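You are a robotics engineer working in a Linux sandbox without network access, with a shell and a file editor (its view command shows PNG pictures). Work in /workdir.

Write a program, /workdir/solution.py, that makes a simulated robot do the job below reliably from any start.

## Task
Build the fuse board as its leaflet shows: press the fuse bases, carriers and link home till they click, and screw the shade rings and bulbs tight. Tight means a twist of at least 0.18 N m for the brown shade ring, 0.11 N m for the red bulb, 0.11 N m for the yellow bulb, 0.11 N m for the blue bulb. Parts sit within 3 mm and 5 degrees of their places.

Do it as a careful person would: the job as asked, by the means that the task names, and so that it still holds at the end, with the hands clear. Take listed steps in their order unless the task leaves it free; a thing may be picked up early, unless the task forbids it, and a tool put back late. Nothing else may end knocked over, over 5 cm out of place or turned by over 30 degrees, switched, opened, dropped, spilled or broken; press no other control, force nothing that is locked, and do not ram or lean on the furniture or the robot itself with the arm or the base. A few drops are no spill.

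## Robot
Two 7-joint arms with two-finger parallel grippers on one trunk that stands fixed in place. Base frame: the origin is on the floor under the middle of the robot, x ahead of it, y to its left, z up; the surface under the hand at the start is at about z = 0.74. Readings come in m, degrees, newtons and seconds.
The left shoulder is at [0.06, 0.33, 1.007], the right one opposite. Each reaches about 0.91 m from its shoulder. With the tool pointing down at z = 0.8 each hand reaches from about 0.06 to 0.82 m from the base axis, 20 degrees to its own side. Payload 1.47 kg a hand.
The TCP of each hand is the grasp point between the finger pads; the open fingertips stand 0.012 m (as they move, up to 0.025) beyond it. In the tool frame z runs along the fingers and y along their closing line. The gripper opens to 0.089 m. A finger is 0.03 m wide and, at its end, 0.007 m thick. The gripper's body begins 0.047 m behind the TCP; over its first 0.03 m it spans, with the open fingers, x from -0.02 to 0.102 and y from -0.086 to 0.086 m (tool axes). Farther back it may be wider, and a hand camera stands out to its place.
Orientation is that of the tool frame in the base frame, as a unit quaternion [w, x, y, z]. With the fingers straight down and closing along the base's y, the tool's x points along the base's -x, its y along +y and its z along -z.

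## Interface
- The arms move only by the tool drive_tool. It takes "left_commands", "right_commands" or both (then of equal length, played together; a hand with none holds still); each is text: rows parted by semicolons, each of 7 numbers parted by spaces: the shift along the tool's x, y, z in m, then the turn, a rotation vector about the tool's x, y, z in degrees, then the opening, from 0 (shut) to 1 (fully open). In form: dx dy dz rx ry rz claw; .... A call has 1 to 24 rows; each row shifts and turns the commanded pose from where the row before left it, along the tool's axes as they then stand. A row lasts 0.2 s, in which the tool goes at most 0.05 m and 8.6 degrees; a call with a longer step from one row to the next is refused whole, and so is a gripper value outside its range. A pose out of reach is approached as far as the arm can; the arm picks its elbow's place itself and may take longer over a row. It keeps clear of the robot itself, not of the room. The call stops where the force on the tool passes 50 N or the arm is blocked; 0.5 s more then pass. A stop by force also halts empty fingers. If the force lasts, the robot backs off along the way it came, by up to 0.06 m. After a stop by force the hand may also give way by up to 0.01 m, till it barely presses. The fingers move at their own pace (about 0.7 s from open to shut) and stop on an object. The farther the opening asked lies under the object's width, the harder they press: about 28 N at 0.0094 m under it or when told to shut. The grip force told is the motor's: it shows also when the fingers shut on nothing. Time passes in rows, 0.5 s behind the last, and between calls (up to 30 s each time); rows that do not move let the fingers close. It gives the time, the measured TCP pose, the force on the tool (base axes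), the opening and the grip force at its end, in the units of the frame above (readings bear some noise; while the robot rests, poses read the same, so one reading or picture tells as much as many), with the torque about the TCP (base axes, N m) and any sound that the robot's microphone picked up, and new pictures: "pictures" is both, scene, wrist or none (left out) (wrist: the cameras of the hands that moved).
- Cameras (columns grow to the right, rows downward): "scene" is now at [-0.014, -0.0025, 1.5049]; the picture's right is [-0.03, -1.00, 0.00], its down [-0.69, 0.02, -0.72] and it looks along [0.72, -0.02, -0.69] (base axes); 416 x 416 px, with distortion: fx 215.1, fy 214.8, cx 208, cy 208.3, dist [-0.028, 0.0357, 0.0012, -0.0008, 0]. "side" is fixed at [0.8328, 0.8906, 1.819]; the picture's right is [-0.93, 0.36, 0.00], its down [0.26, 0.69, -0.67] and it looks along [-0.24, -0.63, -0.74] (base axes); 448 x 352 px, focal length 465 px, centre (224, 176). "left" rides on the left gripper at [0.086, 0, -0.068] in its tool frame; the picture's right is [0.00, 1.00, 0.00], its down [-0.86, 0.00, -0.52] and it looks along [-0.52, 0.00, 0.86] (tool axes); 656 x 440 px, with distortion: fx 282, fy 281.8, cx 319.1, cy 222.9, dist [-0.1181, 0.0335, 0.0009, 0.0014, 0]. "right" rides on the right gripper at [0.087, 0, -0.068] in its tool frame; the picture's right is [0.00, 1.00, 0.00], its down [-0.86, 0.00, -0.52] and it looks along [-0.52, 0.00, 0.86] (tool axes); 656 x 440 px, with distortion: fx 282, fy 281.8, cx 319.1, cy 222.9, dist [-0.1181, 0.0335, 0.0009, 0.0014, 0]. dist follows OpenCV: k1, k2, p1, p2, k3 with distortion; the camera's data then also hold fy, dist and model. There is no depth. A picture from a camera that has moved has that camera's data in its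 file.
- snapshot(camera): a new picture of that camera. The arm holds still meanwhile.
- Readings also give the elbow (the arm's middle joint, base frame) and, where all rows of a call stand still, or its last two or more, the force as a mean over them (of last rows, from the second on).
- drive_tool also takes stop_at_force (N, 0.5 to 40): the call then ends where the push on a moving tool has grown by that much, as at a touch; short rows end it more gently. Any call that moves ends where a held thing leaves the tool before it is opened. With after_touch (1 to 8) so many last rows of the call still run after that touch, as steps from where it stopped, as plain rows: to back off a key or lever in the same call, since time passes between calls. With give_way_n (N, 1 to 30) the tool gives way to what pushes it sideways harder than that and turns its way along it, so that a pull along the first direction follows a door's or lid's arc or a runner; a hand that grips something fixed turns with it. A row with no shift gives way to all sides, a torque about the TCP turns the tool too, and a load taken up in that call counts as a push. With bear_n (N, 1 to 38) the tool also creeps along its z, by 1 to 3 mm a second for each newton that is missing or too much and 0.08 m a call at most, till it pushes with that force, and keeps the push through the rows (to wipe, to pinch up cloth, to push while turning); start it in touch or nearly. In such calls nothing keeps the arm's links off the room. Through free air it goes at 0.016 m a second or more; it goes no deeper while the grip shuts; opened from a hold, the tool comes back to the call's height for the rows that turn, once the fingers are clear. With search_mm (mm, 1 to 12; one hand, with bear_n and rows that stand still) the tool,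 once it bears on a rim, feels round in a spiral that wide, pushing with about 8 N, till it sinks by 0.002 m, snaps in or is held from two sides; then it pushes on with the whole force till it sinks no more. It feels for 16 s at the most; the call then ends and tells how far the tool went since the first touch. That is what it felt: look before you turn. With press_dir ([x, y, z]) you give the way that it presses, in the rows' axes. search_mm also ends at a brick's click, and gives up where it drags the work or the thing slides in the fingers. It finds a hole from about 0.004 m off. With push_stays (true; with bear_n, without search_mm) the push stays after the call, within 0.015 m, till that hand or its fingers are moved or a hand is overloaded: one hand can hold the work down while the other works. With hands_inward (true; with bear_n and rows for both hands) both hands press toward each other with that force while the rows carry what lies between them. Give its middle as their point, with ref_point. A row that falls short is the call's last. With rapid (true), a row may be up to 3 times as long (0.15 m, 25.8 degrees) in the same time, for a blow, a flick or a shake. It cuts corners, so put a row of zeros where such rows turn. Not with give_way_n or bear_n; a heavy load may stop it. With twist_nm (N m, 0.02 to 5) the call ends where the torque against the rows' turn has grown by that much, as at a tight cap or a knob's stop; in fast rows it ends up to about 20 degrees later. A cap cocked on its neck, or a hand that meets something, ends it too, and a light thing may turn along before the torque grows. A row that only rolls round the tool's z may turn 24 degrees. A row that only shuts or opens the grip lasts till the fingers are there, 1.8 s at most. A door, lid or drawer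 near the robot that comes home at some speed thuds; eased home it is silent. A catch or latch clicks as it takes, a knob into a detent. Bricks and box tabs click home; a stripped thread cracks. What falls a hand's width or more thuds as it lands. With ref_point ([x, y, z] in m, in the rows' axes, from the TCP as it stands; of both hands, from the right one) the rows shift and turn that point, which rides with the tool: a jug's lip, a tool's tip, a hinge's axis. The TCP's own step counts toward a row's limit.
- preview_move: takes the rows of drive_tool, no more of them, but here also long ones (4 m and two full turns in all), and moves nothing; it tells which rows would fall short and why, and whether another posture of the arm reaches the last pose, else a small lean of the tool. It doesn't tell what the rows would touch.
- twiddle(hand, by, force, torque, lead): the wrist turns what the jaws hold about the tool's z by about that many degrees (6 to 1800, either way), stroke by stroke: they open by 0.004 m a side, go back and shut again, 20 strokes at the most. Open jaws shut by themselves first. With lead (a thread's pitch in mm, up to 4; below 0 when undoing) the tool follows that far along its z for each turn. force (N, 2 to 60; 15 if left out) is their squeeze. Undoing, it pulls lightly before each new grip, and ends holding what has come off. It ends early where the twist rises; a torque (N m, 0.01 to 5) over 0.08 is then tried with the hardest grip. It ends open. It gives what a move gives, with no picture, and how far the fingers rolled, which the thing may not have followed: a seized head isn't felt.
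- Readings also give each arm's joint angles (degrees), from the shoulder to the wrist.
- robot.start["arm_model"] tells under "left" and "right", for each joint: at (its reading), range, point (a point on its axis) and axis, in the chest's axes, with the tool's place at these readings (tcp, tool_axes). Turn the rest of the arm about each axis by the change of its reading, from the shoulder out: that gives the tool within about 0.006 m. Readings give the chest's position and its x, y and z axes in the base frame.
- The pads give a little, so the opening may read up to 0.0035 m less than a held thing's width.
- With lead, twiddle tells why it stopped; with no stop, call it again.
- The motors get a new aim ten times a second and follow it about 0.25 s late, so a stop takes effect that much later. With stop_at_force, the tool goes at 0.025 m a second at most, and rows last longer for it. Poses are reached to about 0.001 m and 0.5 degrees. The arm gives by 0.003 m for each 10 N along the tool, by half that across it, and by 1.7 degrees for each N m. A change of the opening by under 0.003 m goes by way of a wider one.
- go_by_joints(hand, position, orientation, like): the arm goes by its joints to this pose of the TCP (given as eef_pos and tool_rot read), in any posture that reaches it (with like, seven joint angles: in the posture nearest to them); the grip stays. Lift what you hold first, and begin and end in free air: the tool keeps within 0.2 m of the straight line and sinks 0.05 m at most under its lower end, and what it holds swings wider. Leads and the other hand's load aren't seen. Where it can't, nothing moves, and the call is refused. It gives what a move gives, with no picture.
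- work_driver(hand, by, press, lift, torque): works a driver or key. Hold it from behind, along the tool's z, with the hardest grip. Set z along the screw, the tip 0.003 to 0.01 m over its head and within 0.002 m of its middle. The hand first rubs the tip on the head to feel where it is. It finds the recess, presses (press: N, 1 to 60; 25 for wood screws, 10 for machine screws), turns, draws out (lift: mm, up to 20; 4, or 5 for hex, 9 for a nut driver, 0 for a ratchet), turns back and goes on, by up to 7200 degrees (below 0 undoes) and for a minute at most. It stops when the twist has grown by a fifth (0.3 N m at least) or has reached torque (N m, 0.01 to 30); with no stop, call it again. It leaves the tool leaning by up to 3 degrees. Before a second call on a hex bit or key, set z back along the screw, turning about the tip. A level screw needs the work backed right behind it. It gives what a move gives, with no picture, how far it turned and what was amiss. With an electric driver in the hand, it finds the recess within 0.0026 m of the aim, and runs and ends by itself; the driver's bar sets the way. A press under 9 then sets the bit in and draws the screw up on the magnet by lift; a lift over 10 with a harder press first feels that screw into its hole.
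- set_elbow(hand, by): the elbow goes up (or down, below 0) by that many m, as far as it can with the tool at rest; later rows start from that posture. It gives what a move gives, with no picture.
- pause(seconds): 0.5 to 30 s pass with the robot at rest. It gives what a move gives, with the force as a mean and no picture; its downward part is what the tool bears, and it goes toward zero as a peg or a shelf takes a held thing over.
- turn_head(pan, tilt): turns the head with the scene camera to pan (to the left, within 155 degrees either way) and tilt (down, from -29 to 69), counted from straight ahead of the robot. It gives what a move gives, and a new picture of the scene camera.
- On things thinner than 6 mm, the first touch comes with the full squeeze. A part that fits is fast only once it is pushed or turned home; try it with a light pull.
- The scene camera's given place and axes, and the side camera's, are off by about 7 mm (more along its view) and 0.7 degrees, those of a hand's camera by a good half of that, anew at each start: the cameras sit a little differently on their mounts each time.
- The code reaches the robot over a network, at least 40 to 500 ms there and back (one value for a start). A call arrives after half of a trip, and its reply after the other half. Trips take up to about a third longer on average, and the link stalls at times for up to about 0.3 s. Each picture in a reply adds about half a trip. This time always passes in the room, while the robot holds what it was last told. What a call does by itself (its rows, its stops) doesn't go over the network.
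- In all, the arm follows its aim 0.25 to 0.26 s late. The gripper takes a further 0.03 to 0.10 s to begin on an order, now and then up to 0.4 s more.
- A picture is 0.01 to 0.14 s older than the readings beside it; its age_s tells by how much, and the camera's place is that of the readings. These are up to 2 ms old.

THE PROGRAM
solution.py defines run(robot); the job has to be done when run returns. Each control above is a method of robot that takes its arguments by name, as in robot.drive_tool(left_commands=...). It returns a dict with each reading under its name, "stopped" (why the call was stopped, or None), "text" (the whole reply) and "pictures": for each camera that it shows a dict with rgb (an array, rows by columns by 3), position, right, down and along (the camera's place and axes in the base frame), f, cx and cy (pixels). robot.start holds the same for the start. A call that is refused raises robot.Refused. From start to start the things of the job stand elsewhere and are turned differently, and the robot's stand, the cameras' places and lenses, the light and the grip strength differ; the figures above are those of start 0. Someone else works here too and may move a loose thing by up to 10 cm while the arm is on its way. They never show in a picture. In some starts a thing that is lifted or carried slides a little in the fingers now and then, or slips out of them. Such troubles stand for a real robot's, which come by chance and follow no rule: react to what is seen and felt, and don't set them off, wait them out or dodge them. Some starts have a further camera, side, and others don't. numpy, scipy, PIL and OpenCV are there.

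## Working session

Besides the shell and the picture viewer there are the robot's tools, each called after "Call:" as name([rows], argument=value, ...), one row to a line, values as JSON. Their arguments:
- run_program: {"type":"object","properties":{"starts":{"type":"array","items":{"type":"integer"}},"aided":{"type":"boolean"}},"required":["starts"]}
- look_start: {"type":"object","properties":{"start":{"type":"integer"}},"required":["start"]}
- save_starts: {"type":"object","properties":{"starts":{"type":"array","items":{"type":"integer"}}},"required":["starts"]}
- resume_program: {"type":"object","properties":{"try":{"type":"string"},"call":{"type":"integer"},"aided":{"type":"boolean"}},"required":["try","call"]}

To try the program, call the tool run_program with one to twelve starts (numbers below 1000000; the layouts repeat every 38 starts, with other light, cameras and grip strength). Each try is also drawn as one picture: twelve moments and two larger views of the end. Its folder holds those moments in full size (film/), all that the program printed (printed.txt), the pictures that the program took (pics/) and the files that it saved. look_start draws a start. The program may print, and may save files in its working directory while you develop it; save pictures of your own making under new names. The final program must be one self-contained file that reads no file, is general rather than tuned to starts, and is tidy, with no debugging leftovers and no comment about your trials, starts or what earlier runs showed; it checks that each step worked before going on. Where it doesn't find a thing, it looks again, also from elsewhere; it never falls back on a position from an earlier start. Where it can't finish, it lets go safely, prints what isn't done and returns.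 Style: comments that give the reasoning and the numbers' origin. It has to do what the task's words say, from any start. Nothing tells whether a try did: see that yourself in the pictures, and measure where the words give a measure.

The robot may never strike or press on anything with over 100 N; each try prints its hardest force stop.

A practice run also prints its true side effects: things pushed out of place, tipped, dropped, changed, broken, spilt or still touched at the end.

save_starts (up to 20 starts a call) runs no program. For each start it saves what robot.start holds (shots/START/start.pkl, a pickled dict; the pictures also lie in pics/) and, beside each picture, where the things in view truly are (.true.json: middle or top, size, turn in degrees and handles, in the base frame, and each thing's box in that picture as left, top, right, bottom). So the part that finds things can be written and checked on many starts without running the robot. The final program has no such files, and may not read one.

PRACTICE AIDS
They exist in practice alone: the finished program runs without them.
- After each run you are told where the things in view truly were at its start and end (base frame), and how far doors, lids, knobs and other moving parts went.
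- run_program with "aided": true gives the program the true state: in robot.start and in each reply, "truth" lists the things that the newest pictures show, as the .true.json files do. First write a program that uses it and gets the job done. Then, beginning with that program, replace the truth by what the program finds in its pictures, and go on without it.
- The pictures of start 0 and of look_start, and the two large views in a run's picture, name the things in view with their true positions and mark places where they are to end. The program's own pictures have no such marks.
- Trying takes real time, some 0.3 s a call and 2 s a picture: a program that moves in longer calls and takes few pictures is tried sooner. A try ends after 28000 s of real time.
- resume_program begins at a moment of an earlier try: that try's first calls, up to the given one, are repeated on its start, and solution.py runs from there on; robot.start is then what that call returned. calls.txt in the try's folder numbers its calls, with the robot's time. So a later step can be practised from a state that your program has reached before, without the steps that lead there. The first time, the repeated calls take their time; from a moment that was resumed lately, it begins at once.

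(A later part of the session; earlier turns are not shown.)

```bash
cd /workdir && md5sum solution.py tmp/final_A.py && wc solution.py && ls runs | tail -12
```

```text
08c87fc919f1630adecaa3f04a9b8533  solution.py
08c87fc919f1630adecaa3f04a9b8533  tmp/final_A.py
  1915  14073 109670 solution.py
030_start37
030_start5
030_start6
031_start1027
031_start2054
031_start3082
031_start4111
031_start5141
031_start6172
031_start7204
031_start8237
031_start9271
```

Call:
run_program(starts=[11408,53627,95850,138069,180289,222508,264727,306947,349167], aided=false)

```text
start 11408: the program ran to its end; ended at 1491 s after 756 calls; force stops 0; side effects: none; picture: runs/032_start11408/film.png
truly, at the start (base frame, m): cream lamp dome middle [0.41, -0.348, 0.752], turned 88.0 degrees; cream lamp dome middle [0.42, -0.083, 0.759], turned -41.0 degrees; cream lamp dome middle [0.529, -0.366, 0.764], turned 3.0 degrees; large fuse base middle [0.401, 0.183, 0.755], turned -163.0 degrees; large fuse carrier middle [0.729, 0.122, 0.771], turned -179.0 degrees; brown shade ring middle [0.61, -0.237, 0.758], turned 17.0 degrees; red bulb middle [0.73, -0.416, 0.777], turned -146.0 degrees; medium fuse base middle [0.525, 0.218, 0.765], turned -26.0 degrees; medium fuse carrier middle [0.669, 0.389, 0.769], turned -110.0 degrees; brown shade ring middle [0.469, -0.217, 0.758], turned 83.0 degrees; yellow bulb middle [0.507, -0.444, 0.777], turned 109.0 degrees; small fuse base middle [0.513, 0.294, 0.763], turned -74.0 degrees; small fuse carrier middle [0.638, 0.287, 0.773], turned -90.0 degrees; brown shade ring middle [0.615, -0.387, 0.758], turned -67.0 degrees; blue bulb middle [0.744, -0.117, 0.789], turned 6.0 degrees; black neutral link middle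 [0.742, 0.356, 0.77], turned 24.0 degrees
truly, at the end (base frame, m): cream lamp dome middle [0.637, -0.065, 0.794], turned -169.0 degrees; cream lamp dome middle [0.638, 0.109, 0.794], turned -94.0 degrees; cream lamp dome middle [0.638, 0.023, 0.794], turned -44.0 degrees; large fuse base middle [0.538, 0.11, 0.797], turned 90.0 degrees; large fuse carrier middle [0.539, 0.11, 0.819], turned -90.0 degrees; brown shade ring middle [0.638, 0.11, 0.812], turned -37.0 degrees; red bulb middle [0.638, 0.11, 0.839], turned 179.0 degrees; medium fuse base middle [0.538, 0.023, 0.795], turned -90.0 degrees; medium fuse carrier middle [0.539, 0.023, 0.815], turned 90.0 degrees; brown shade ring middle [0.638, 0.023, 0.812], turned -63.0 degrees; yellow bulb middle [0.638, 0.023, 0.839], turned 173.0 degrees; small fuse base middle [0.538, -0.064, 0.793], turned 90.0 degrees; small fuse carrier middle [0.538, -0.064, 0.811], turned -90.0 degrees; brown shade ring middle [0.638, -0.064, 0.812], turned 163.0 degrees; blue bulb middle [0.638, -0.064, 0.839], turned -139.0 degrees; black neutral link middle [0.537, -0.123, 0.806], turned -90.0 degrees
large fuse base: clicked
medium fuse base: clicked
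Trying again: the small fuse base is not where it was
small fuse base: clicked
neutral link: clicked
large fuse carrier: clicked
medium fuse carrier: clicked
small fuse carrier: clicked
lamp dome: seated
lamp dome: seated
lamp dome: seated
shade ring: tight at 0.56 N m
shade ring: tight at 0.46 N m
shade ring: tight at 0.43 N m
red bulb: tight at 0.53 N m
yellow bulb: tight at 0.67 N m
blue bulb: tight at 0.61 N m
The fuse board is built.

start 53627: the program ran to its end; ended at 1416 s after 777 calls; force stops 0; side effects: none; picture: runs/032_start53627/film.png
truly, at the start (base frame, m): cream lamp dome middle [0.433, -0.275, 0.761], turned 60.0 degrees; cream lamp dome middle [0.726, -0.492, 0.752], turned 104.0 degrees; cream lamp dome middle [0.479, -0.454, 0.761], turned 137.0 degrees; large fuse base middle [0.504, 0.267, 0.767], turned 6.0 degrees; large fuse carrier middle [0.423, 0.06, 0.759], turned 152.0 degrees; brown shade ring middle [0.583, -0.521, 0.746], turned 94.0 degrees; red bulb middle [0.736, -0.131, 0.789], turned -42.0 degrees; medium fuse base middle [0.416, -0.048, 0.76], turned 107.0 degrees; medium fuse carrier middle [0.671, 0.287, 0.766], turned -98.0 degrees; brown shade ring middle [0.638, -0.333, 0.758], turned 90.0 degrees; yellow bulb middle [0.713, -0.406, 0.792], turned 90.0 degrees; small fuse base middle [0.424, 0.176, 0.758], turned 146.0 degrees; small fuse carrier middle [0.738, 0.021, 0.766], turned 34.0 degrees; brown shade ring middle [0.651, -0.501, 0.746], turned -1.0 degrees; blue bulb middle [0.552, -0.298, 0.789], turned 155.0 degrees; black neutral link middle [0.723, 0.168, 0.763], turned 0.0 degrees
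truly, at the end (base frame, m): cream lamp dome middle [0.638, 0.061, 0.794], turned 26.0 degrees; cream lamp dome middle [0.636, -0.114, 0.794], turned 147.0 degrees; cream lamp dome middle [0.637, -0.026, 0.794], turned 92.0 degrees; large fuse base middle [0.537, 0.06, 0.797], turned -90.0 degrees; large fuse carrier middle [0.538, 0.06, 0.819], turned -90.0 degrees; brown shade ring middle [0.637, -0.114, 0.812], turned -77.0 degrees; red bulb middle [0.637, 0.06, 0.839], turned 156.0 degrees; medium fuse base middle [0.537, -0.027, 0.795], turned 90.0 degrees; medium fuse carrier middle [0.538, -0.027, 0.815], turned -90.0 degrees; brown shade ring middle [0.637, 0.06, 0.812], turned 106.0 degrees; yellow bulb middle [0.637, -0.027, 0.839], turned 169.0 degrees; small fuse base middle [0.537, -0.114, 0.793], turned 90.0 degrees; small fuse carrier middle [0.538, -0.114, 0.811], turned -90.0 degrees; brown shade ring middle [0.637, -0.027, 0.812], turned 46.0 degrees; blue bulb middle [0.637, -0.114, 0.839], turned -144.0 degrees; black neutral link middle [0.537, -0.173, 0.806], turned 90.0 degrees
large fuse base: clicked
medium fuse base: clicked
small fuse base: clicked
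neutral link: clicked
large fuse carrier: clicked
medium fuse carrier: clicked
small fuse carrier: clicked
lamp dome: seated
lamp dome: seated
lamp dome: seated
shade ring: tight at 0.54 N m
shade ring: tight at 0.55 N m
shade ring: tight at 0.49 N m
red bulb: tight at 0.45 N m
yellow bulb: tight at 0.69 N m
blue bulb: tight at 0.58 N m
The fuse board is built.

start 95850: the program ran to its end; ended at 1499 s after 811 calls; force stops 0; side effects: none; picture: runs/032_start95850/film.png
truly, at the start (base frame, m): cream lamp dome middle [0.55, -0.368, 0.764], turned -82.0 degrees; cream lamp dome middle [0.449, -0.235, 0.764], turned -132.0 degrees; cream lamp dome middle [0.46, -0.354, 0.764], turned -69.0 degrees; large fuse base middle [0.417, 0.306, 0.762], turned -163.0 degrees; large fuse carrier middle [0.638, 0.22, 0.773], turned -90.0 degrees; brown shade ring middle [0.436, -0.462, 0.746], turned 37.0 degrees; red bulb middle [0.713, -0.28, 0.792], turned 90.0 degrees; medium fuse base middle [0.422, 0.024, 0.761], turned 132.0 degrees; medium fuse carrier middle [0.535, 0.268, 0.771], turned 164.0 degrees; brown shade ring middle [0.644, -0.196, 0.758], turned 153.0 degrees; yellow bulb middle [0.622, -0.276, 0.789], turned -168.0 degrees; small fuse base middle [0.513, 0.355, 0.763], turned -90.0 degrees; small fuse carrier middle [0.594, 0.357, 0.764], turned -77.0 degrees; brown shade ring middle [0.654, -0.403, 0.755], turned -103.0 degrees; blue bulb middle [0.735, -0.137, 0.789], turned 24.0 degrees; black neutral link middle [0.719, 0.242, 0.763], turned 25.0 degrees
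truly, at the end (base frame, m): cream lamp dome middle [0.639, 0.022, 0.794], turned -163.0 degrees; cream lamp dome middle [0.639, 0.11, 0.794], turned 25.0 degrees; cream lamp dome middle [0.637, -0.064, 0.794], turned -154.0 degrees; large fuse base middle [0.539, 0.111, 0.797], turned 90.0 degrees; large fuse carrier middle [0.539, 0.111, 0.82], turned -90.0 degrees; brown shade ring middle [0.638, -0.064, 0.812], turned -143.0 degrees; red bulb middle [0.639, 0.11, 0.839], turned -101.0 degrees; medium fuse base middle [0.539, 0.024, 0.795], turned -90.0 degrees; medium fuse carrier middle [0.539, 0.024, 0.816], turned -90.0 degrees; brown shade ring middle [0.639, 0.11, 0.812], turned -42.0 degrees; yellow bulb middle [0.639, 0.023, 0.839], turned 5.0 degrees; small fuse base middle [0.538, -0.063, 0.793], turned 90.0 degrees; small fuse carrier middle [0.539, -0.063, 0.811], turned -90.0 degrees; brown shade ring middle [0.639, 0.023, 0.812], turned 81.0 degrees; blue bulb middle [0.638, -0.064, 0.839], turned -136.0 degrees; black neutral link middle [0.538, -0.122, 0.806], turned 90.0 degrees
large fuse base: clicked
medium fuse base: clicked
small fuse base: clicked
neutral link: clicked
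large fuse carrier: clicked
medium fuse carrier: clicked
small fuse carrier: clicked
lamp dome: seated
lamp dome: seated
lamp dome: seated
shade ring: tight at 0.52 N m
Trying again: the shade ring is not where it was
shade ring: tight at 0.49 N m
shade ring: tight at 0.53 N m
red bulb: tight at 0.52 N m
yellow bulb: tight at 0.42 N m
blue bulb: tight at 0.56 N m
The fuse board is built.

start 138069: the program ran to its end; ended at 1818 s after 819 calls; force stops 0; side effects: none; picture: runs/032_start138069/film.png
truly, at the start (base frame, m): cream lamp dome middle [0.458, -0.424, 0.752], turned 77.0 degrees; cream lamp dome middle [0.523, -0.254, 0.764], turned 9.0 degrees; cream lamp dome middle [0.552, -0.44, 0.764], turned 111.0 degrees; large fuse base middle [0.542, 0.275, 0.767], turned -12.0 degrees; large fuse carrier middle [0.688, 0.17, 0.773], turned -90.0 degrees; brown shade ring middle [0.75, -0.498, 0.746], turned 48.0 degrees; red bulb middle [0.763, -0.33, 0.792], turned 90.0 degrees; medium fuse base middle [0.563, 0.17, 0.765], turned -90.0 degrees; medium fuse carrier middle [0.787, 0.154, 0.771], turned 8.0 degrees; brown shade ring middle [0.389, -0.213, 0.746], turned -17.0 degrees; yellow bulb middle [0.678, -0.272, 0.789], turned -35.0 degrees; small fuse base middle [0.451, 0.119, 0.751], turned 39.0 degrees; small fuse carrier middle [0.612, 0.26, 0.764], turned -4.0 degrees; brown shade ring middle [0.643, -0.451, 0.756], turned -16.0 degrees; blue bulb middle [0.799, -0.253, 0.789], turned -80.0 degrees; black neutral link middle [0.645, 0.34, 0.763], turned 66.0 degrees
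truly, at the end (base frame, m): cream lamp dome middle [0.689, -0.112, 0.794], turned 133.0 degrees; cream lamp dome middle [0.69, 0.06, 0.794], turned 30.0 degrees; cream lamp dome middle [0.689, -0.026, 0.794], turned 177.0 degrees; large fuse base middle [0.59, 0.061, 0.797], turned 90.0 degrees; large fuse carrier middle [0.59, 0.061, 0.819], turned -90.0 degrees; brown shade ring middle [0.689, -0.113, 0.812], turned -165.0 degrees; red bulb middle [0.69, 0.061, 0.839], turned 63.0 degrees; medium fuse base middle [0.589, -0.026, 0.795], turned 90.0 degrees; medium fuse carrier middle [0.59, -0.026, 0.815], turned -90.0 degrees; brown shade ring middle [0.69, 0.061, 0.812], turned -61.0 degrees; yellow bulb middle [0.689, -0.026, 0.839], turned -66.0 degrees; small fuse base middle [0.589, -0.113, 0.793], turned -90.0 degrees; small fuse carrier middle [0.589, -0.113, 0.811], turned 90.0 degrees; brown shade ring middle [0.689, -0.026, 0.812], turned 115.0 degrees; blue bulb middle [0.689, -0.113, 0.839], turned 128.0 degrees; black neutral link middle [0.589, -0.172, 0.806], turned 90.0 degrees
large fuse base: clicked
medium fuse base: clicked
small fuse base: clicked
neutral link: clicked
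large fuse carrier: clicked
medium fuse carrier: clicked
small fuse carrier: clicked
lamp dome: seated
lamp dome: seated
lamp dome: seated
shade ring: tight at 0.52 N m
shade ring: tight at 0.45 N m
shade ring: tight at 0.48 N m
red bulb: tight at 0.41 N m
yellow bulb: tight at 0.40 N m
blue bulb: tight at 0.37 N m
The fuse board is built.

start 180289: the program ran to its end; ended at 1567 s after 868 calls; force stops 0; side effects: none; picture: runs/032_start180289/film.png
truly, at the start (base frame, m): cream lamp dome middle [0.406, 0.152, 0.752], turned 44.0 degrees; cream lamp dome middle [0.597, -0.235, 0.764], turned 7.0 degrees; cream lamp dome middle [0.406, -0.235, 0.752], turned -84.0 degrees; large fuse base middle [0.513, 0.4, 0.767], turned 165.0 degrees; large fuse carrier middle [0.736, -0.043, 0.771], turned 173.0 degrees; brown shade ring middle [0.583, -0.41, 0.746], turned -92.0 degrees; red bulb middle [0.742, -0.373, 0.777], turned -32.0 degrees; medium fuse base middle [0.589, 0.269, 0.765], turned 99.0 degrees; medium fuse carrier middle [0.667, 0.446, 0.768], turned 90.0 degrees; brown shade ring middle [0.446, -0.406, 0.746], turned 28.0 degrees; yellow bulb middle [0.713, -0.306, 0.792], turned 90.0 degrees; small fuse base middle [0.422, 0.404, 0.758], turned 35.0 degrees; small fuse carrier middle [0.723, 0.298, 0.764], turned -101.0 degrees; brown shade ring middle [0.553, -0.309, 0.758], turned 82.0 degrees; blue bulb middle [0.502, -0.156, 0.789], turned 170.0 degrees; black neutral link middle [0.726, 0.337, 0.772], turned -90.0 degrees
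truly, at the end (base frame, m): cream lamp dome middle [0.64, 0.159, 0.794], turned -46.0 degrees; cream lamp dome middle [0.639, 0.073, 0.794], turned 83.0 degrees; cream lamp dome middle [0.639, -0.015, 0.794], turned -11.0 degrees; large fuse base middle [0.54, 0.16, 0.797], turned 90.0 degrees; large fuse carrier middle [0.541, 0.16, 0.819], turned 90.0 degrees; brown shade ring middle [0.64, 0.072, 0.812], turned 76.0 degrees; red bulb middle [0.64, 0.159, 0.839], turned -83.0 degrees; medium fuse base middle [0.54, 0.073, 0.795], turned 90.0 degrees; medium fuse carrier middle [0.54, 0.073, 0.815], turned 90.0 degrees; brown shade ring middle [0.639, -0.015, 0.812], turned -156.0 degrees; yellow bulb middle [0.64, 0.072, 0.839], turned 112.0 degrees; small fuse base middle [0.539, -0.014, 0.793], turned -90.0 degrees; small fuse carrier middle [0.539, -0.014, 0.812], turned -90.0 degrees; brown shade ring middle [0.64, 0.159, 0.812], turned -76.0 degrees; blue bulb middle [0.639, -0.015, 0.839], turned -116.0 degrees; black neutral link middle [0.539, -0.073, 0.806], turned -90.0 degrees
large fuse base: clicked
medium fuse base: clicked
small fuse base: clicked
neutral link: clicked
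large fuse carrier: clicked
medium fuse carrier: pressed home
small fuse carrier: clicked
lamp dome: seated
lamp dome: seated
lamp dome: seated
shade ring: tight at 0.45 N m
shade ring: tight at 0.68 N m
shade ring: tight at 0.45 N m
red bulb: tight at 0.53 N m
yellow bulb: tight at 0.49 N m
blue bulb: tight at 0.44 N m
The fuse board is built.

start 222508: the program ran to its end; ended at 1580 s after 803 calls; force stops 0; side effects: none; picture: runs/032_start222508/film.png
truly, at the start (base frame, m): cream lamp dome middle [0.401, -0.124, 0.752], turned -122.0 degrees; cream lamp dome middle [0.403, -0.227, 0.752], turned -95.0 degrees; cream lamp dome middle [0.585, -0.158, 0.764], turned -166.0 degrees; large fuse base middle [0.425, 0.396, 0.764], turned -67.0 degrees; large fuse carrier middle [0.638, 0.27, 0.773], turned -90.0 degrees; brown shade ring middle [0.433, -0.41, 0.746], turned -123.0 degrees; red bulb middle [0.727, -0.025, 0.789], turned -134.0 degrees; medium fuse base middle [0.428, 0.094, 0.762], turned -134.0 degrees; medium fuse carrier middle [0.413, 0.258, 0.754], turned -156.0 degrees; brown shade ring middle [0.627, -0.295, 0.758], turned -31.0 degrees; yellow bulb middle [0.69, -0.378, 0.777], turned 124.0 degrees; small fuse base middle [0.739, 0.237, 0.763], turned -163.0 degrees; small fuse carrier middle [0.549, 0.423, 0.764], turned 2.0 degrees; brown shade ring middle [0.566, -0.411, 0.746], turned -34.0 degrees; blue bulb middle [0.713, -0.154, 0.792], turned 90.0 degrees; black neutral link middle [0.718, 0.399, 0.763], turned -82.0 degrees
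truly, at the end (base frame, m): cream lamp dome middle [0.637, 0.074, 0.794], turned -175.0 degrees; cream lamp dome middle [0.637, -0.015, 0.794], turned -115.0 degrees; cream lamp dome middle [0.636, 0.16, 0.794], turned -163.0 degrees; large fuse base middle [0.537, 0.16, 0.797], turned -90.0 degrees; large fuse carrier middle [0.537, 0.16, 0.819], turned -90.0 degrees; brown shade ring middle [0.637, -0.014, 0.812], turned 59.0 degrees; red bulb middle [0.637, 0.16, 0.839], turned 172.0 degrees; medium fuse base middle [0.537, 0.073, 0.795], turned 90.0 degrees; medium fuse carrier middle [0.537, 0.073, 0.815], turned 90.0 degrees; brown shade ring middle [0.637, 0.16, 0.812], turned -18.0 degrees; yellow bulb middle [0.637, 0.073, 0.839], turned 158.0 degrees; small fuse base middle [0.537, -0.014, 0.793], turned 91.0 degrees; small fuse carrier middle [0.538, -0.014, 0.811], turned 91.0 degrees; brown shade ring middle [0.637, 0.073, 0.812], turned 164.0 degrees; blue bulb middle [0.637, -0.014, 0.839], turned 165.0 degrees; black neutral link middle [0.537, -0.073, 0.806], turned 90.0 degrees
large fuse base: clicked
medium fuse base: clicked
small fuse base: clicked
neutral link: clicked
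large fuse carrier: clicked
large fuse base: pressed home
medium fuse carrier: clicked
small fuse carrier: clicked
lamp dome: seated
lamp dome: seated
lamp dome: seated
shade ring: tight at 0.49 N m
shade ring: tight at 0.46 N m
shade ring: tight at 0.51 N m
red bulb: tight at 0.54 N m
yellow bulb: tight at 0.50 N m
blue bulb: tight at 0.58 N m
The fuse board is built.

start 264727: the program ran to its end; ended at 1424 s after 749 calls; force stops 0; side effects: none; picture: runs/032_start264727/film.png
truly, at the start (base frame, m): cream lamp dome middle [0.458, -0.054, 0.752], turned -11.0 degrees; cream lamp dome middle [0.464, -0.131, 0.752], turned -7.0 degrees; cream lamp dome middle [0.568, -0.38, 0.752], turned -44.0 degrees; large fuse base middle [0.501, 0.359, 0.767], turned 86.0 degrees; large fuse carrier middle [0.624, 0.288, 0.771], turned -25.0 degrees; brown shade ring middle [0.641, -0.224, 0.758], turned -61.0 degrees; red bulb middle [0.725, -0.229, 0.789], turned 30.0 degrees; medium fuse base middle [0.619, 0.413, 0.765], turned 94.0 degrees; medium fuse carrier middle [0.742, 0.403, 0.771], turned 145.0 degrees; brown shade ring middle [0.49, 0.029, 0.758], turned -1.0 degrees; yellow bulb middle [0.45, -0.298, 0.759], turned 139.0 degrees; small fuse base middle [0.478, 0.263, 0.751], turned -3.0 degrees; small fuse carrier middle [0.798, 0.23, 0.771], turned 5.0 degrees; brown shade ring middle [0.672, -0.414, 0.746], turned 125.0 degrees; blue bulb middle [0.505, -0.235, 0.789], turned 143.0 degrees; black neutral link middle [0.794, 0.129, 0.763], turned -1.0 degrees
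truly, at the end (base frame, m): cream lamp dome middle [0.688, 0.159, 0.794], turned 8.0 degrees; cream lamp dome middle [0.688, 0.074, 0.794], turned -76.0 degrees; cream lamp dome middle [0.688, -0.015, 0.794], turned 66.0 degrees; large fuse base middle [0.587, 0.16, 0.797], turned 90.0 degrees; large fuse carrier middle [0.587, 0.16, 0.819], turned 90.0 degrees; brown shade ring middle [0.687, 0.073, 0.812], turned 53.0 degrees; red bulb middle [0.687, 0.16, 0.839], turned 12.0 degrees; medium fuse base middle [0.587, 0.073, 0.795], turned -90.0 degrees; medium fuse carrier middle [0.588, 0.073, 0.815], turned 90.0 degrees; brown shade ring middle [0.687, 0.16, 0.812], turned -91.0 degrees; yellow bulb middle [0.687, 0.073, 0.839], turned 117.0 degrees; small fuse base middle [0.587, -0.014, 0.793], turned 90.0 degrees; small fuse carrier middle [0.588, -0.014, 0.811], turned -90.0 degrees; brown shade ring middle [0.687, -0.014, 0.812], turned -74.0 degrees; blue bulb middle [0.687, -0.014, 0.839], turned -79.0 degrees; black neutral link middle [0.587, -0.073, 0.806], turned -90.0 degrees
large fuse base: clicked
medium fuse base: clicked
small fuse base: clicked
neutral link: clicked
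large fuse carrier: clicked
medium fuse carrier: clicked
small fuse carrier: clicked
lamp dome: seated
lamp dome: seated
lamp dome: seated
shade ring: tight at 0.46 N m
shade ring: tight at 0.46 N m
shade ring: tight at 0.58 N m
red bulb: tight at 0.49 N m
yellow bulb: tight at 0.53 N m
blue bulb: tight at 0.37 N m
The fuse board is built.

start 306947: the program ran to its end; ended at 1418 s after 769 calls; force stops 0; side effects: none; picture: runs/032_start306947/film.png
truly, at the start (base frame, m): cream lamp dome middle [0.649, -0.387, 0.752], turned -134.0 degrees; cream lamp dome middle [0.488, -0.379, 0.752], turned -57.0 degrees; cream lamp dome middle [0.472, -0.034, 0.759], turned -13.0 degrees; large fuse base middle [0.448, 0.099, 0.761], turned -103.0 degrees; large fuse carrier middle [0.643, 0.285, 0.768], turned 49.0 degrees; brown shade ring middle [0.516, -0.257, 0.758], turned -8.0 degrees; red bulb middle [0.669, -0.29, 0.789], turned -136.0 degrees; medium fuse base middle [0.771, 0.109, 0.765], turned 17.0 degrees; medium fuse carrier middle [0.531, 0.315, 0.771], turned -77.0 degrees; brown shade ring middle [0.682, -0.193, 0.758], turned -128.0 degrees; yellow bulb middle [0.763, -0.306, 0.792], turned 90.0 degrees; small fuse base middle [0.767, 0.3, 0.763], turned -115.0 degrees; small fuse carrier middle [0.473, 0.239, 0.752], turned -180.0 degrees; brown shade ring middle [0.435, -0.177, 0.746], turned 77.0 degrees; blue bulb middle [0.777, 0.001, 0.789], turned -91.0 degrees; black neutral link middle [0.77, 0.393, 0.763], turned 89.0 degrees
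truly, at the end (base frame, m): cream lamp dome middle [0.688, 0.073, 0.794], turned 7.0 degrees; cream lamp dome middle [0.688, -0.013, 0.794], turned 114.0 degrees; cream lamp dome middle [0.689, 0.161, 0.794], turned -2.0 degrees; large fuse base middle [0.588, 0.16, 0.797], turned -90.0 degrees; large fuse carrier middle [0.588, 0.16, 0.819], turned 90.0 degrees; brown shade ring middle [0.688, -0.014, 0.812], turned 41.0 degrees; red bulb middle [0.688, 0.16, 0.839], turned 137.0 degrees; medium fuse base middle [0.588, 0.073, 0.795], turned -90.0 degrees; medium fuse carrier middle [0.589, 0.073, 0.815], turned -90.0 degrees; brown shade ring middle [0.688, 0.16, 0.812], turned -112.0 degrees; yellow bulb middle [0.688, 0.073, 0.839], turned 54.0 degrees; small fuse base middle [0.588, -0.014, 0.793], turned 90.0 degrees; small fuse carrier middle [0.589, -0.014, 0.811], turned -90.0 degrees; brown shade ring middle [0.688, 0.073, 0.812], turned 69.0 degrees; blue bulb middle [0.688, -0.014, 0.839], turned 115.0 degrees; black neutral link middle [0.588, -0.073, 0.806], turned -90.0 degrees
Trying again: the large fuse base slipped out of the fingers
large fuse base: clicked
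medium fuse base: clicked
small fuse base: clicked
neutral link: clicked
large fuse carrier: clicked
medium fuse carrier: clicked
small fuse carrier: clicked
lamp dome: seated
lamp dome: seated
lamp dome: seated
shade ring: tight at 0.49 N m
shade ring: tight at 0.52 N m
shade ring: tight at 0.47 N m
red bulb: tight at 0.78 N m
yellow bulb: tight at 0.55 N m
blue bulb: tight at 0.76 N m
The fuse board is built.

start 349167: the program ran to its end; ended at 1561 s after 861 calls; force stops 0; side effects: none; picture: runs/032_start349167/film.png
truly, at the start (base frame, m): cream lamp dome middle [0.403, -0.273, 0.752], turned -80.0 degrees; cream lamp dome middle [0.519, -0.256, 0.764], turned -31.0 degrees; cream lamp dome middle [0.469, -0.362, 0.764], turned -163.0 degrees; large fuse base middle [0.561, 0.321, 0.767], turned 120.0 degrees; large fuse carrier middle [0.638, 0.22, 0.773], turned -90.0 degrees; brown shade ring middle [0.429, -0.047, 0.754], turned 21.0 degrees; red bulb middle [0.661, -0.21, 0.789], turned -34.0 degrees; medium fuse base middle [0.401, 0.027, 0.753], turned 91.0 degrees; medium fuse carrier middle [0.729, 0.166, 0.766], turned 91.0 degrees; brown shade ring middle [0.341, -0.15, 0.746], turned 154.0 degrees; yellow bulb middle [0.622, -0.373, 0.789], turned 73.0 degrees; small fuse base middle [0.415, 0.327, 0.757], turned 65.0 degrees; small fuse carrier middle [0.7, 0.244, 0.764], turned 86.0 degrees; brown shade ring middle [0.64, -0.284, 0.758], turned 11.0 degrees; blue bulb middle [0.575, -0.455, 0.777], turned -138.0 degrees; black neutral link middle [0.407, 0.186, 0.751], turned 6.0 degrees
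truly, at the end (base frame, m): cream lamp dome middle [0.637, 0.022, 0.794], turned -144.0 degrees; cream lamp dome middle [0.638, 0.11, 0.794], turned 14.0 degrees; cream lamp dome middle [0.636, -0.065, 0.794], turned 142.0 degrees; large fuse base middle [0.537, 0.11, 0.797], turned 90.0 degrees; large fuse carrier middle [0.538, 0.11, 0.819], turned -90.0 degrees; brown shade ring middle [0.637, 0.11, 0.812], turned -9.0 degrees; red bulb middle [0.637, 0.11, 0.839], turned 109.0 degrees; medium fuse base middle [0.537, 0.023, 0.795], turned 90.0 degrees; medium fuse carrier middle [0.538, 0.023, 0.815], turned -90.0 degrees; brown shade ring middle [0.637, 0.023, 0.812], turned -11.0 degrees; yellow bulb middle [0.637, 0.023, 0.839], turned -144.0 degrees; small fuse base middle [0.537, -0.064, 0.793], turned 90.0 degrees; small fuse carrier middle [0.538, -0.064, 0.811], turned -90.0 degrees; brown shade ring middle [0.637, -0.064, 0.812], turned -129.0 degrees; blue bulb middle [0.637, -0.064, 0.839], turned -121.0 degrees; black neutral link middle [0.537, -0.123, 0.806], turned 90.0 degrees
large fuse base: clicked
medium fuse base: clicked
small fuse base: clicked
neutral link: clicked
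large fuse carrier: clicked
Trying again: the medium fuse carrier slipped out of the fingers
medium fuse carrier: clicked
small fuse carrier: clicked
lamp dome: seated
lamp dome: seated
lamp dome: seated
shade ring: tight at 0.49 N m
shade ring: tight at 0.50 N m
shade ring: tight at 0.57 N m
red bulb: tight at 0.43 N m
yellow bulb: tight at 0.49 N m
blue bulb: tight at 0.63 N m
The fuse board is built.
```

View /workdir/runs/032_start306947/film.png

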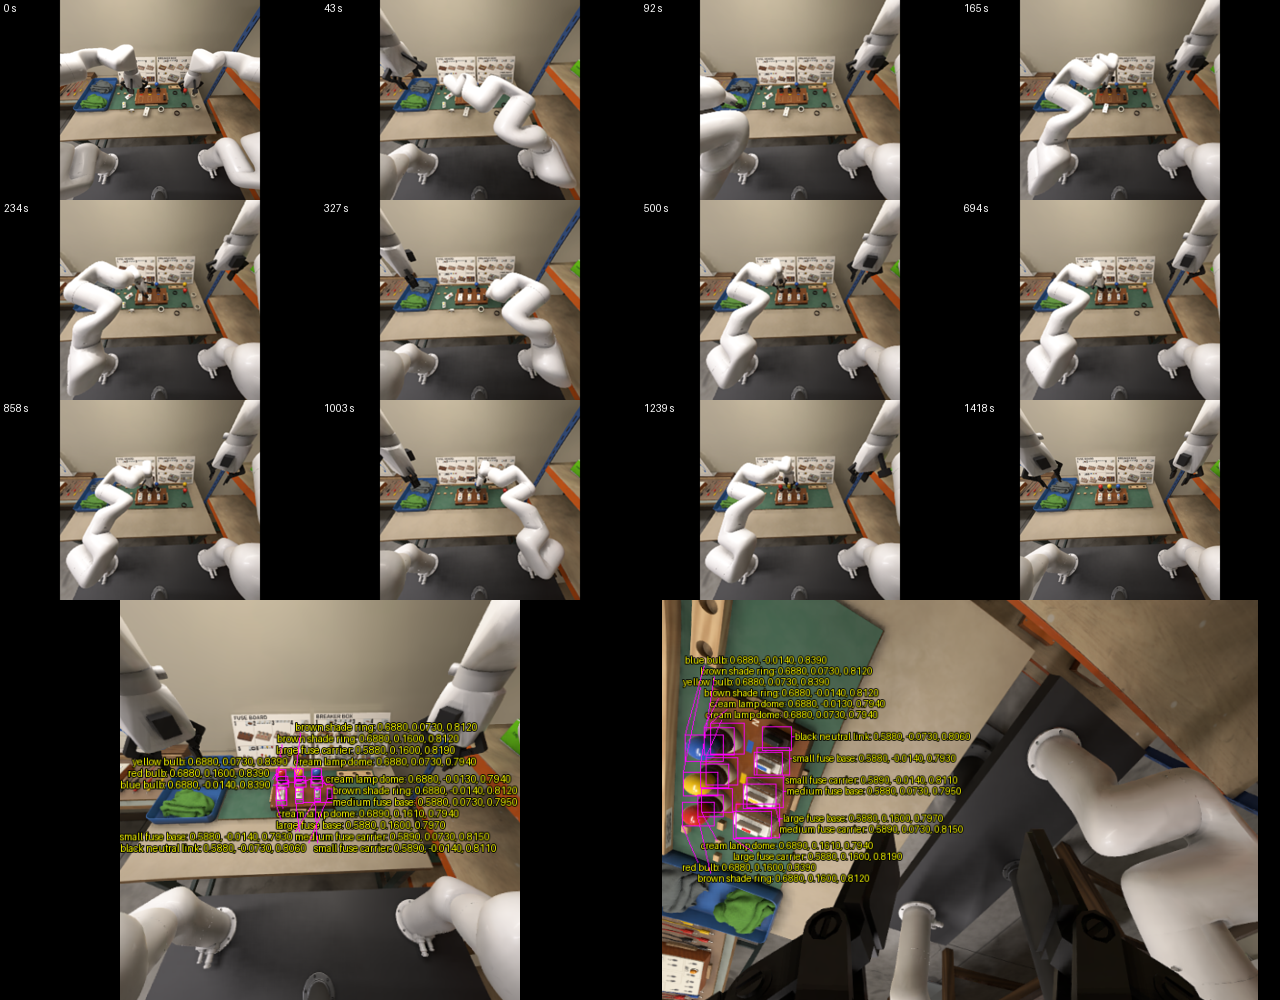

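```bash
cd /workdir && ls runs/032_start180289 | head -20; for s in 180289 222508 306947 349167; do echo "== $s"; wc -l runs/032_start$s/calls.txt; head -5 runs/032_start$s/calls.txt | cut -c1-220; grep -n -i -E "click|thud|crack|sound" runs/032_start$s/calls.txt | cut -c1-200 | head -20; done; grep -n "pressed home" solution.py
```

```text
calls.txt
film
film.png
pics
printed.txt
solution.py
== 180289
863 runs/032_start180289/calls.txt
1 8.2 s go_by_joints
2 11.2 s go_by_joints
3 12.5 s go_by_joints
4 13.7 s go_by_joints
5 15.9 s go_by_joints
== 222508
800 runs/032_start222508/calls.txt
1 8.9 s go_by_joints
2 11.5 s go_by_joints
3 12.9 s go_by_joints
4 14.9 s go_by_joints
5 18.0 s go_by_joints
== 306947
764 runs/032_start306947/calls.txt
1 7.0 s go_by_joints
2 9.4 s go_by_joints
3 10.9 s go_by_joints
4 12.5 s go_by_joints
5 14.5 s go_by_joints
== 349167
861 runs/032_start349167/calls.txt
1 8.4 s go_by_joints
2 11.3 s go_by_joints
3 12.8 s go_by_joints
4 14.8 s go_by_joints
5 17.6 s go_by_joints
1759:            raise Trouble(f'the {part.kind.name} could not be pressed home')
1760:        print(f'{part.kind.name}: pressed home')
```

```bash
cd /workdir && sed -n 1640,1915p solution.py
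```

```text
    def inspect(self, arm, part):
        """Follows the board, and checks in the same picture that a part without a click sits at the right
        height, within the task's 3 mm."""
        view = arm.look(origin(part.pose) * (1, 0.7, 1), np.array([-130, 0, 190]), self.terrain())
        self.follow_board([view])
        if part.kind.stage >= DOME:
            reach, spreads = (0, 0, 24, 0, 0, 0), (0.1, 0.1, 2, 0.5, 0.5, 0.5)
            pose, score = relocate(part.kind.shape, part.pose, view, self.terrain(part), reach, spreads)
            if score < 0.3 or length(origin(pose - part.pose)) > 2.8:
                part.home, part.fast, part.doubtful = None, False, True
                raise Trouble(f'the {part.kind.name} does not look seated')

    # ------------------------------------------------------------ handling

    def pick(self, move):
        """Comes in with the fingers as far open as there is room for, and checks the part's place before
        and the fingers' gap after the grip."""
        arm, part, width, terrain = move.arm, move.part, move.grip['width'][0], self.terrain()
        openings = np.minimum(width + np.array([SPARE, 10, 13, 16]), FULL_GAP)
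        roomy = terrain.finger_room(part.pose @ move.approach, np.minimum(openings + 3, FULL_GAP)) > 0
        opening = openings[roomy].max(initial=openings[0])
        self.other(arm).park(terrain)
        arm.set_gap(opening)
        arm.go(part.pose @ move.approach @ shift(-BACK * Z), terrain)
        part.doubtful = True
        self.confirm(part, arm.picture())
        tool = part.pose @ move.approach
        arm.slide(tool @ shift((10 - BACK) * Z))
        if not arm.slide(tool, 4, stop_at_force=6):
            arm.set_gap(width - SQUEEZE)
            if -PADS_GIVE < arm.gap - width < 2.5:
                arm.part, arm.grip, arm.missed, part.doubtful = part, move.grip, False, False
                if not arm.slide(shift(LIFT * Z) @ tool, 5, stop_at_force=10):
                    return
                arm.part, part.doubtful = None, True
        arm.shunned.append(tool)
        arm.set_gap(opening)
        arm.back_off()
        raise Trouble(f'the fingers did not get hold of the {part.kind.name}')

    def bring(self, move):
        """Carries the held part over its target, and returns the tool's pose there. The part
        may slide in the fingers on the way, so its place in the hand is measured on arrival."""
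        arm, kind, terrain = move.arm, move.part.kind, self.terrain(move.part)
        for _ in range(3):  # after a slide it is brought over the target anew, and measured again
            if move.home is None:
                target, rise = move.target, LIFT
                costs = grip_costs([arm], kind, arm.grip, target, rise, terrain)[0, 0]
            else:
                target, rise = shift(kind.thread * Z) @ move.target, kind.entry - kind.thread + HOVER
                costs = home_costs([arm], kind, arm.grip, move.target, terrain)[0, 0]
            if np.isinf(costs).all():
                raise Trouble(f'the {kind.name} has slid too far in the fingers')
            turned, before = target @ kind.symmetry[np.argmin(costs)], arm.hold.copy()
            arm.go(shift(rise * Z) @ turned @ before, terrain)
            self.measure_grip(arm, terrain)
            distance, angle = difference(kind, inv(arm.hold), inv(before))
            if distance < 2.5 and angle < 4:  # so little is made up for on the way down
                return turned @ arm.hold
        arm.shunned.append(turned @ arm.hold)
        raise Trouble(f'the {kind.name} keeps sliding in the fingers')

    def set_down(self, move):
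        """Lowers the part till it touches. Unless it then rests as planned, it has to be looked at again."""
        arm, part, tool = move.arm, move.part, self.bring(move)
        if not arm.slide(shift(5 * Z) @ tool, 4, stop_at_force=4):
            arm.lower(25, 0.6, 2.5)
        steady = abs(lean(part.kind.stances) - lean(move.target)).min() < 3
        part.pose, part.doubtful = move.target, not steady or length(origin(arm.pose - tool)) > 4
        arm.let_go()

    def insert(self, move):
        """Lowers the part into its place, feeling for the hole where it meets a rim. Then it is pressed
        till it clicks, or its thread is started. It comes down with 2 to 4 N, the least that stands out
        from the readings' noise, so that a rim does not shift it in the fingers."""
        arm, part, kind, tool = move.arm, move.part, move.part.kind, self.bring(move)
        depth, snaps, arm.clicked = kind.entry - kind.thread, kind.stage <= CARRIER, False

        def within(height):
            return -4 < (arm.pose - tool)[2, 3] < height

        if not arm.slide(shift((depth + 2.5) * Z) @ tool, 3, stop_at_force=4):
            arm.lower(depth + 15, 0.8, 3 if snaps else 2)
        if not (arm.clicked or within(depth - 2 if snaps else 3)):
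            arm.feel_for_hole(12 if snaps else 4)
        if snaps and within(depth - 2):
            arm.press()
        # From 16 mm a dome is round its tube, and sinks home when it is let go.
        seated = arm.clicked if snaps else within(4 if kind.thread else 16)
        if not seated:
            arm.shunned.append(tool)
            arm.missed = True
            if not arm.slide(shift((depth + HOVER) * Z) @ tool, 2, stop_at_force=15):  # if it sticks, it stays there
                raise Trouble(f'the {kind.name} did not go in')
        if kind.thread:
            self.start_thread(arm, origin(move.target))
        part.home, part.pose, part.fast = move.home, move.target, seated if snaps else not kind.thread
        arm.let_go()
        if part.fast:
            self.inspect(arm, part)
            print(f'{kind.name}: {"clicked" if snaps else "seated"}')

    def press_home(self, part):
        """Presses with shut fingers on a part that is in its place, but has not clicked or has come loose."""
        terrain = self.terrain()
        top = origin(part.pose) - terrain.above(origin(part.pose)[None], 2)[0] * Z
        arm, tool = plan_press(self.arms, part, top + 8 * Z, terrain)
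        self.other(arm).park(terrain)
        arm.set_gap(0)
        arm.go(tool, terrain)
        arm.clicked = False
        arm.lower(20, 0.8, 3)
        arm.press()
        part.fast = arm.clicked or abs(arm.pose[2, 3] - tool[2, 3] + 8) < 2  # no click, if it was home already
        if not part.fast:
            part.home, part.doubtful = None, True
        arm.back_off()
        if not part.fast:
            raise Trouble(f'the {part.kind.name} could not be pressed home')
        print(f'{part.kind.name}: pressed home')

    # ------------------------------------------------------------ screwing

    def stroke(self, arm, poses):
        """Turns the gripped part through poses 7.5 degrees apart, following the thread down (the leads
        are 2 and 4 mm). True if the twist rose by more than a running thread makes it."""
        drop = np.arange(1, len(poses) + 1)[:, None] * 7.5 * 3 / 360 * Z
        return arm.drive(list(shift(-drop) @ poses), twist_nm=0.15)

    def start_thread(self, arm, centre):
        """Turns the part with the grip that brought it, as far as there is room: 30 to 120 degrees."""
        terrain = self.terrain(arm.part)
        poses = turn_about(centre, Z, -7.5 * np.arange(1, 17)) @ arm.pose
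        free = np.isfinite(arm.postures(poses, terrain)[1]) & (terrain.palm_room(poses) > 0)
        free &= terrain.finger_room(poses, arm.grip['width'][0] + SPARE) > 0
        self.stroke(arm, poses[:max(np.argmin(np.r_[free, False]), 4)])

    def tighten(self, arm, centre, goal):
        """Turns on in small steps while the part resists with less than the goal, and returns the last
        twist about the part's own axis. The arm gives 1.7 degrees a N m, so a step adds under 0.9 N m."""
        for _ in range(12):
            arm.slide(turn_about(centre, Z, -1.5) @ arm.commanded)
            lever = (origin(arm.pose) - centre) / 1000
            twist = (arm.read('torque') + np.cross(lever, arm.read('wrist_force')))[2]
            if twist > goal:
                break
        return twist

    def screw(self, part):
        """Turns the part stroke by stroke until it is tight, and checks that it has gone all the way down."""
        kind, centre = part.kind, origin(part.pose)
        width, goal = kind.grips['width'][0], kind.twist + OVER_TWIST
        arm, poses = plan_strokes(self.arms, part, self.terrain(part))
        terrain = self.terrain()
        self.other(arm).park(terrain)
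        arm.set_gap(width + 12)
        arm.go(poses[0] @ shift(-BACK * Z), terrain)
        amiss, turned, twist = arm.slide(poses[0], 4, stop_at_force=8), 0.0, 0.0
        while not (amiss or part.fast):
            arm.set_gap(width - SQUEEZE)
            amiss = abs(arm.gap - width) > PADS_GIVE + 0.5 or turned > 1800  # a whole thread takes under 1200 degrees
            if not amiss and self.stroke(arm, poses[1:]):
                twist = self.tighten(arm, centre, goal)
                part.fast = twist > goal
            done = np.argmin(length(turn_of(inv(arm.pose) @ poses)))
            turned += max(7.5 * done, 45)
            arm.set_gap(width + 12)
            if not (amiss or part.fast):
                arm.drive(poses[:max(done, 1)][::-1])
        arm.back_off()
        if amiss:
            part.home, part.doubtful = None, True
            arm.shunned.append(poses[0])
            raise Trouble(f'the {kind.name} did not get tight')
        self.inspect(arm, part)
        print(f'{kind.name}: tight at {twist:.2f} N m')

    # ------------------------------------------------------------ order of work

    def choose(self, stage, loose):
        """The next move of a stage: in the leaflet's order, with as few set-downs as can be.
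        Parts that have fallen on the board go first, then those nearest to it."""
        def rank(part):
            return part.pose[2, 3] < self.board[2, 3], length(origin(part.pose - self.board))

        for kind in [kind for kind in self.kinds if kind.stage == stage]:
            parts = sorted([part for part in loose if part.kind is kind], key=rank)
            for home, limit, part in itertools.product(self.free_homes(kind), (SET_DOWN, np.inf), parts):
                move = plan_move(self.arms, part, self.board, home, self.terrain(part), limit)
                if move:
                    return move

    def clear_away(self, part):
        """A move that takes a part to a free spot."""
        return plan_move(self.arms, part, self.board, None, self.terrain(part))

    def make_room(self, stage, loose):
        """A move that takes away the nearest neighbour of a part that the fingers cannot get at."""
        pairs = [(length(origin(part.pose - other.pose)), other) for part in loose if part.kind.stage == stage
                 for other in loose if other is not part]
        for distance, other in sorted(pairs, key=lambda pair: pair[0]):
            move = distance < 110 and self.clear_away(other)  # a farther one is beyond the hand's body
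            if move:
                return move

    def deliver(self, move):
        return self.set_down(move) if move.home is None else self.insert(move)

    def advance(self, stage):
        """Does the next thing that a stage needs."""
        for arm in self.arms:
            if arm.part:
                arm.part.pose = arm.pose @ inv(arm.hold)
                move = self.choose(stage, [arm.part]) or self.clear_away(arm.part)
                return self.deliver(move) if move else arm.put_away()
        for part in self.parts:
            if part.doubtful:
                return self.look_again(part)
        for part in self.parts:
            if part.home is not None and not part.fast:
                return self.screw(part) if part.kind.thread else self.press_home(part)
        loose = [part for part in self.parts if part.home is None]
        for daring in (0.0, 1.5, 3.0):  # the approach stops at a touch, so a tight spot may be tried
            self.daring = daring
            move = self.choose(stage, loose) or (daring and self.make_room(stage, loose))
            if move:
                self.pick(move)
                return self.deliver(move)
        for part in loose:  # none can be handled, so they may not lie as they were thought to
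            if part.kind.stage == stage:
                self.lose(part)
        self.survey()

    def find_things(self):
        scene = self.robot.start['pictures']['scene']
        for tilt in (45, 55, 35):
            try:
                return self.survey(self.calibrate(scene))
            except Trouble as trouble:
                print(f'Looking again: {trouble}')
                scene = self.call('turn_head', pan=0, tilt=tilt)['pictures']['scene']
        raise Trouble('the board was not found')

    def build(self):
        self.find_things()
        for stage, name in enumerate(STAGES):
            self.patience = PATIENCE
            while self.undone(stage):
                self.patience -= 1
                if self.patience < 0:
                    raise Trouble(f'no way was found to finish the {name}')
                try:
                    self.advance(stage)
                except (Trouble, self.robot.Refused) as trouble:
                    print(f'Trying again: {trouble}')

    def withdraw(self):
        """Sets down what is still held, and takes both hands clear."""
        for arm in sorted(self.arms, key=lambda arm: arm.part is None):
            try:
                if arm.part:
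                    arm.put_away()
                arm.park(self.terrain())
            except (Trouble, self.robot.Refused) as trouble:
                print(f'The {arm.name} arm stays where it is: {trouble}')


def run(robot):
    job = Job(robot)
    try:
        job.build()
    except Exception as error:  # whatever the cause, the hands still have to let go safely
        print(f'Giving up: {error}')
    job.withdraw()
    print(f'Not done: {", ".join(job.undone())}' if job.undone() else 'The fuse board is built.')
```

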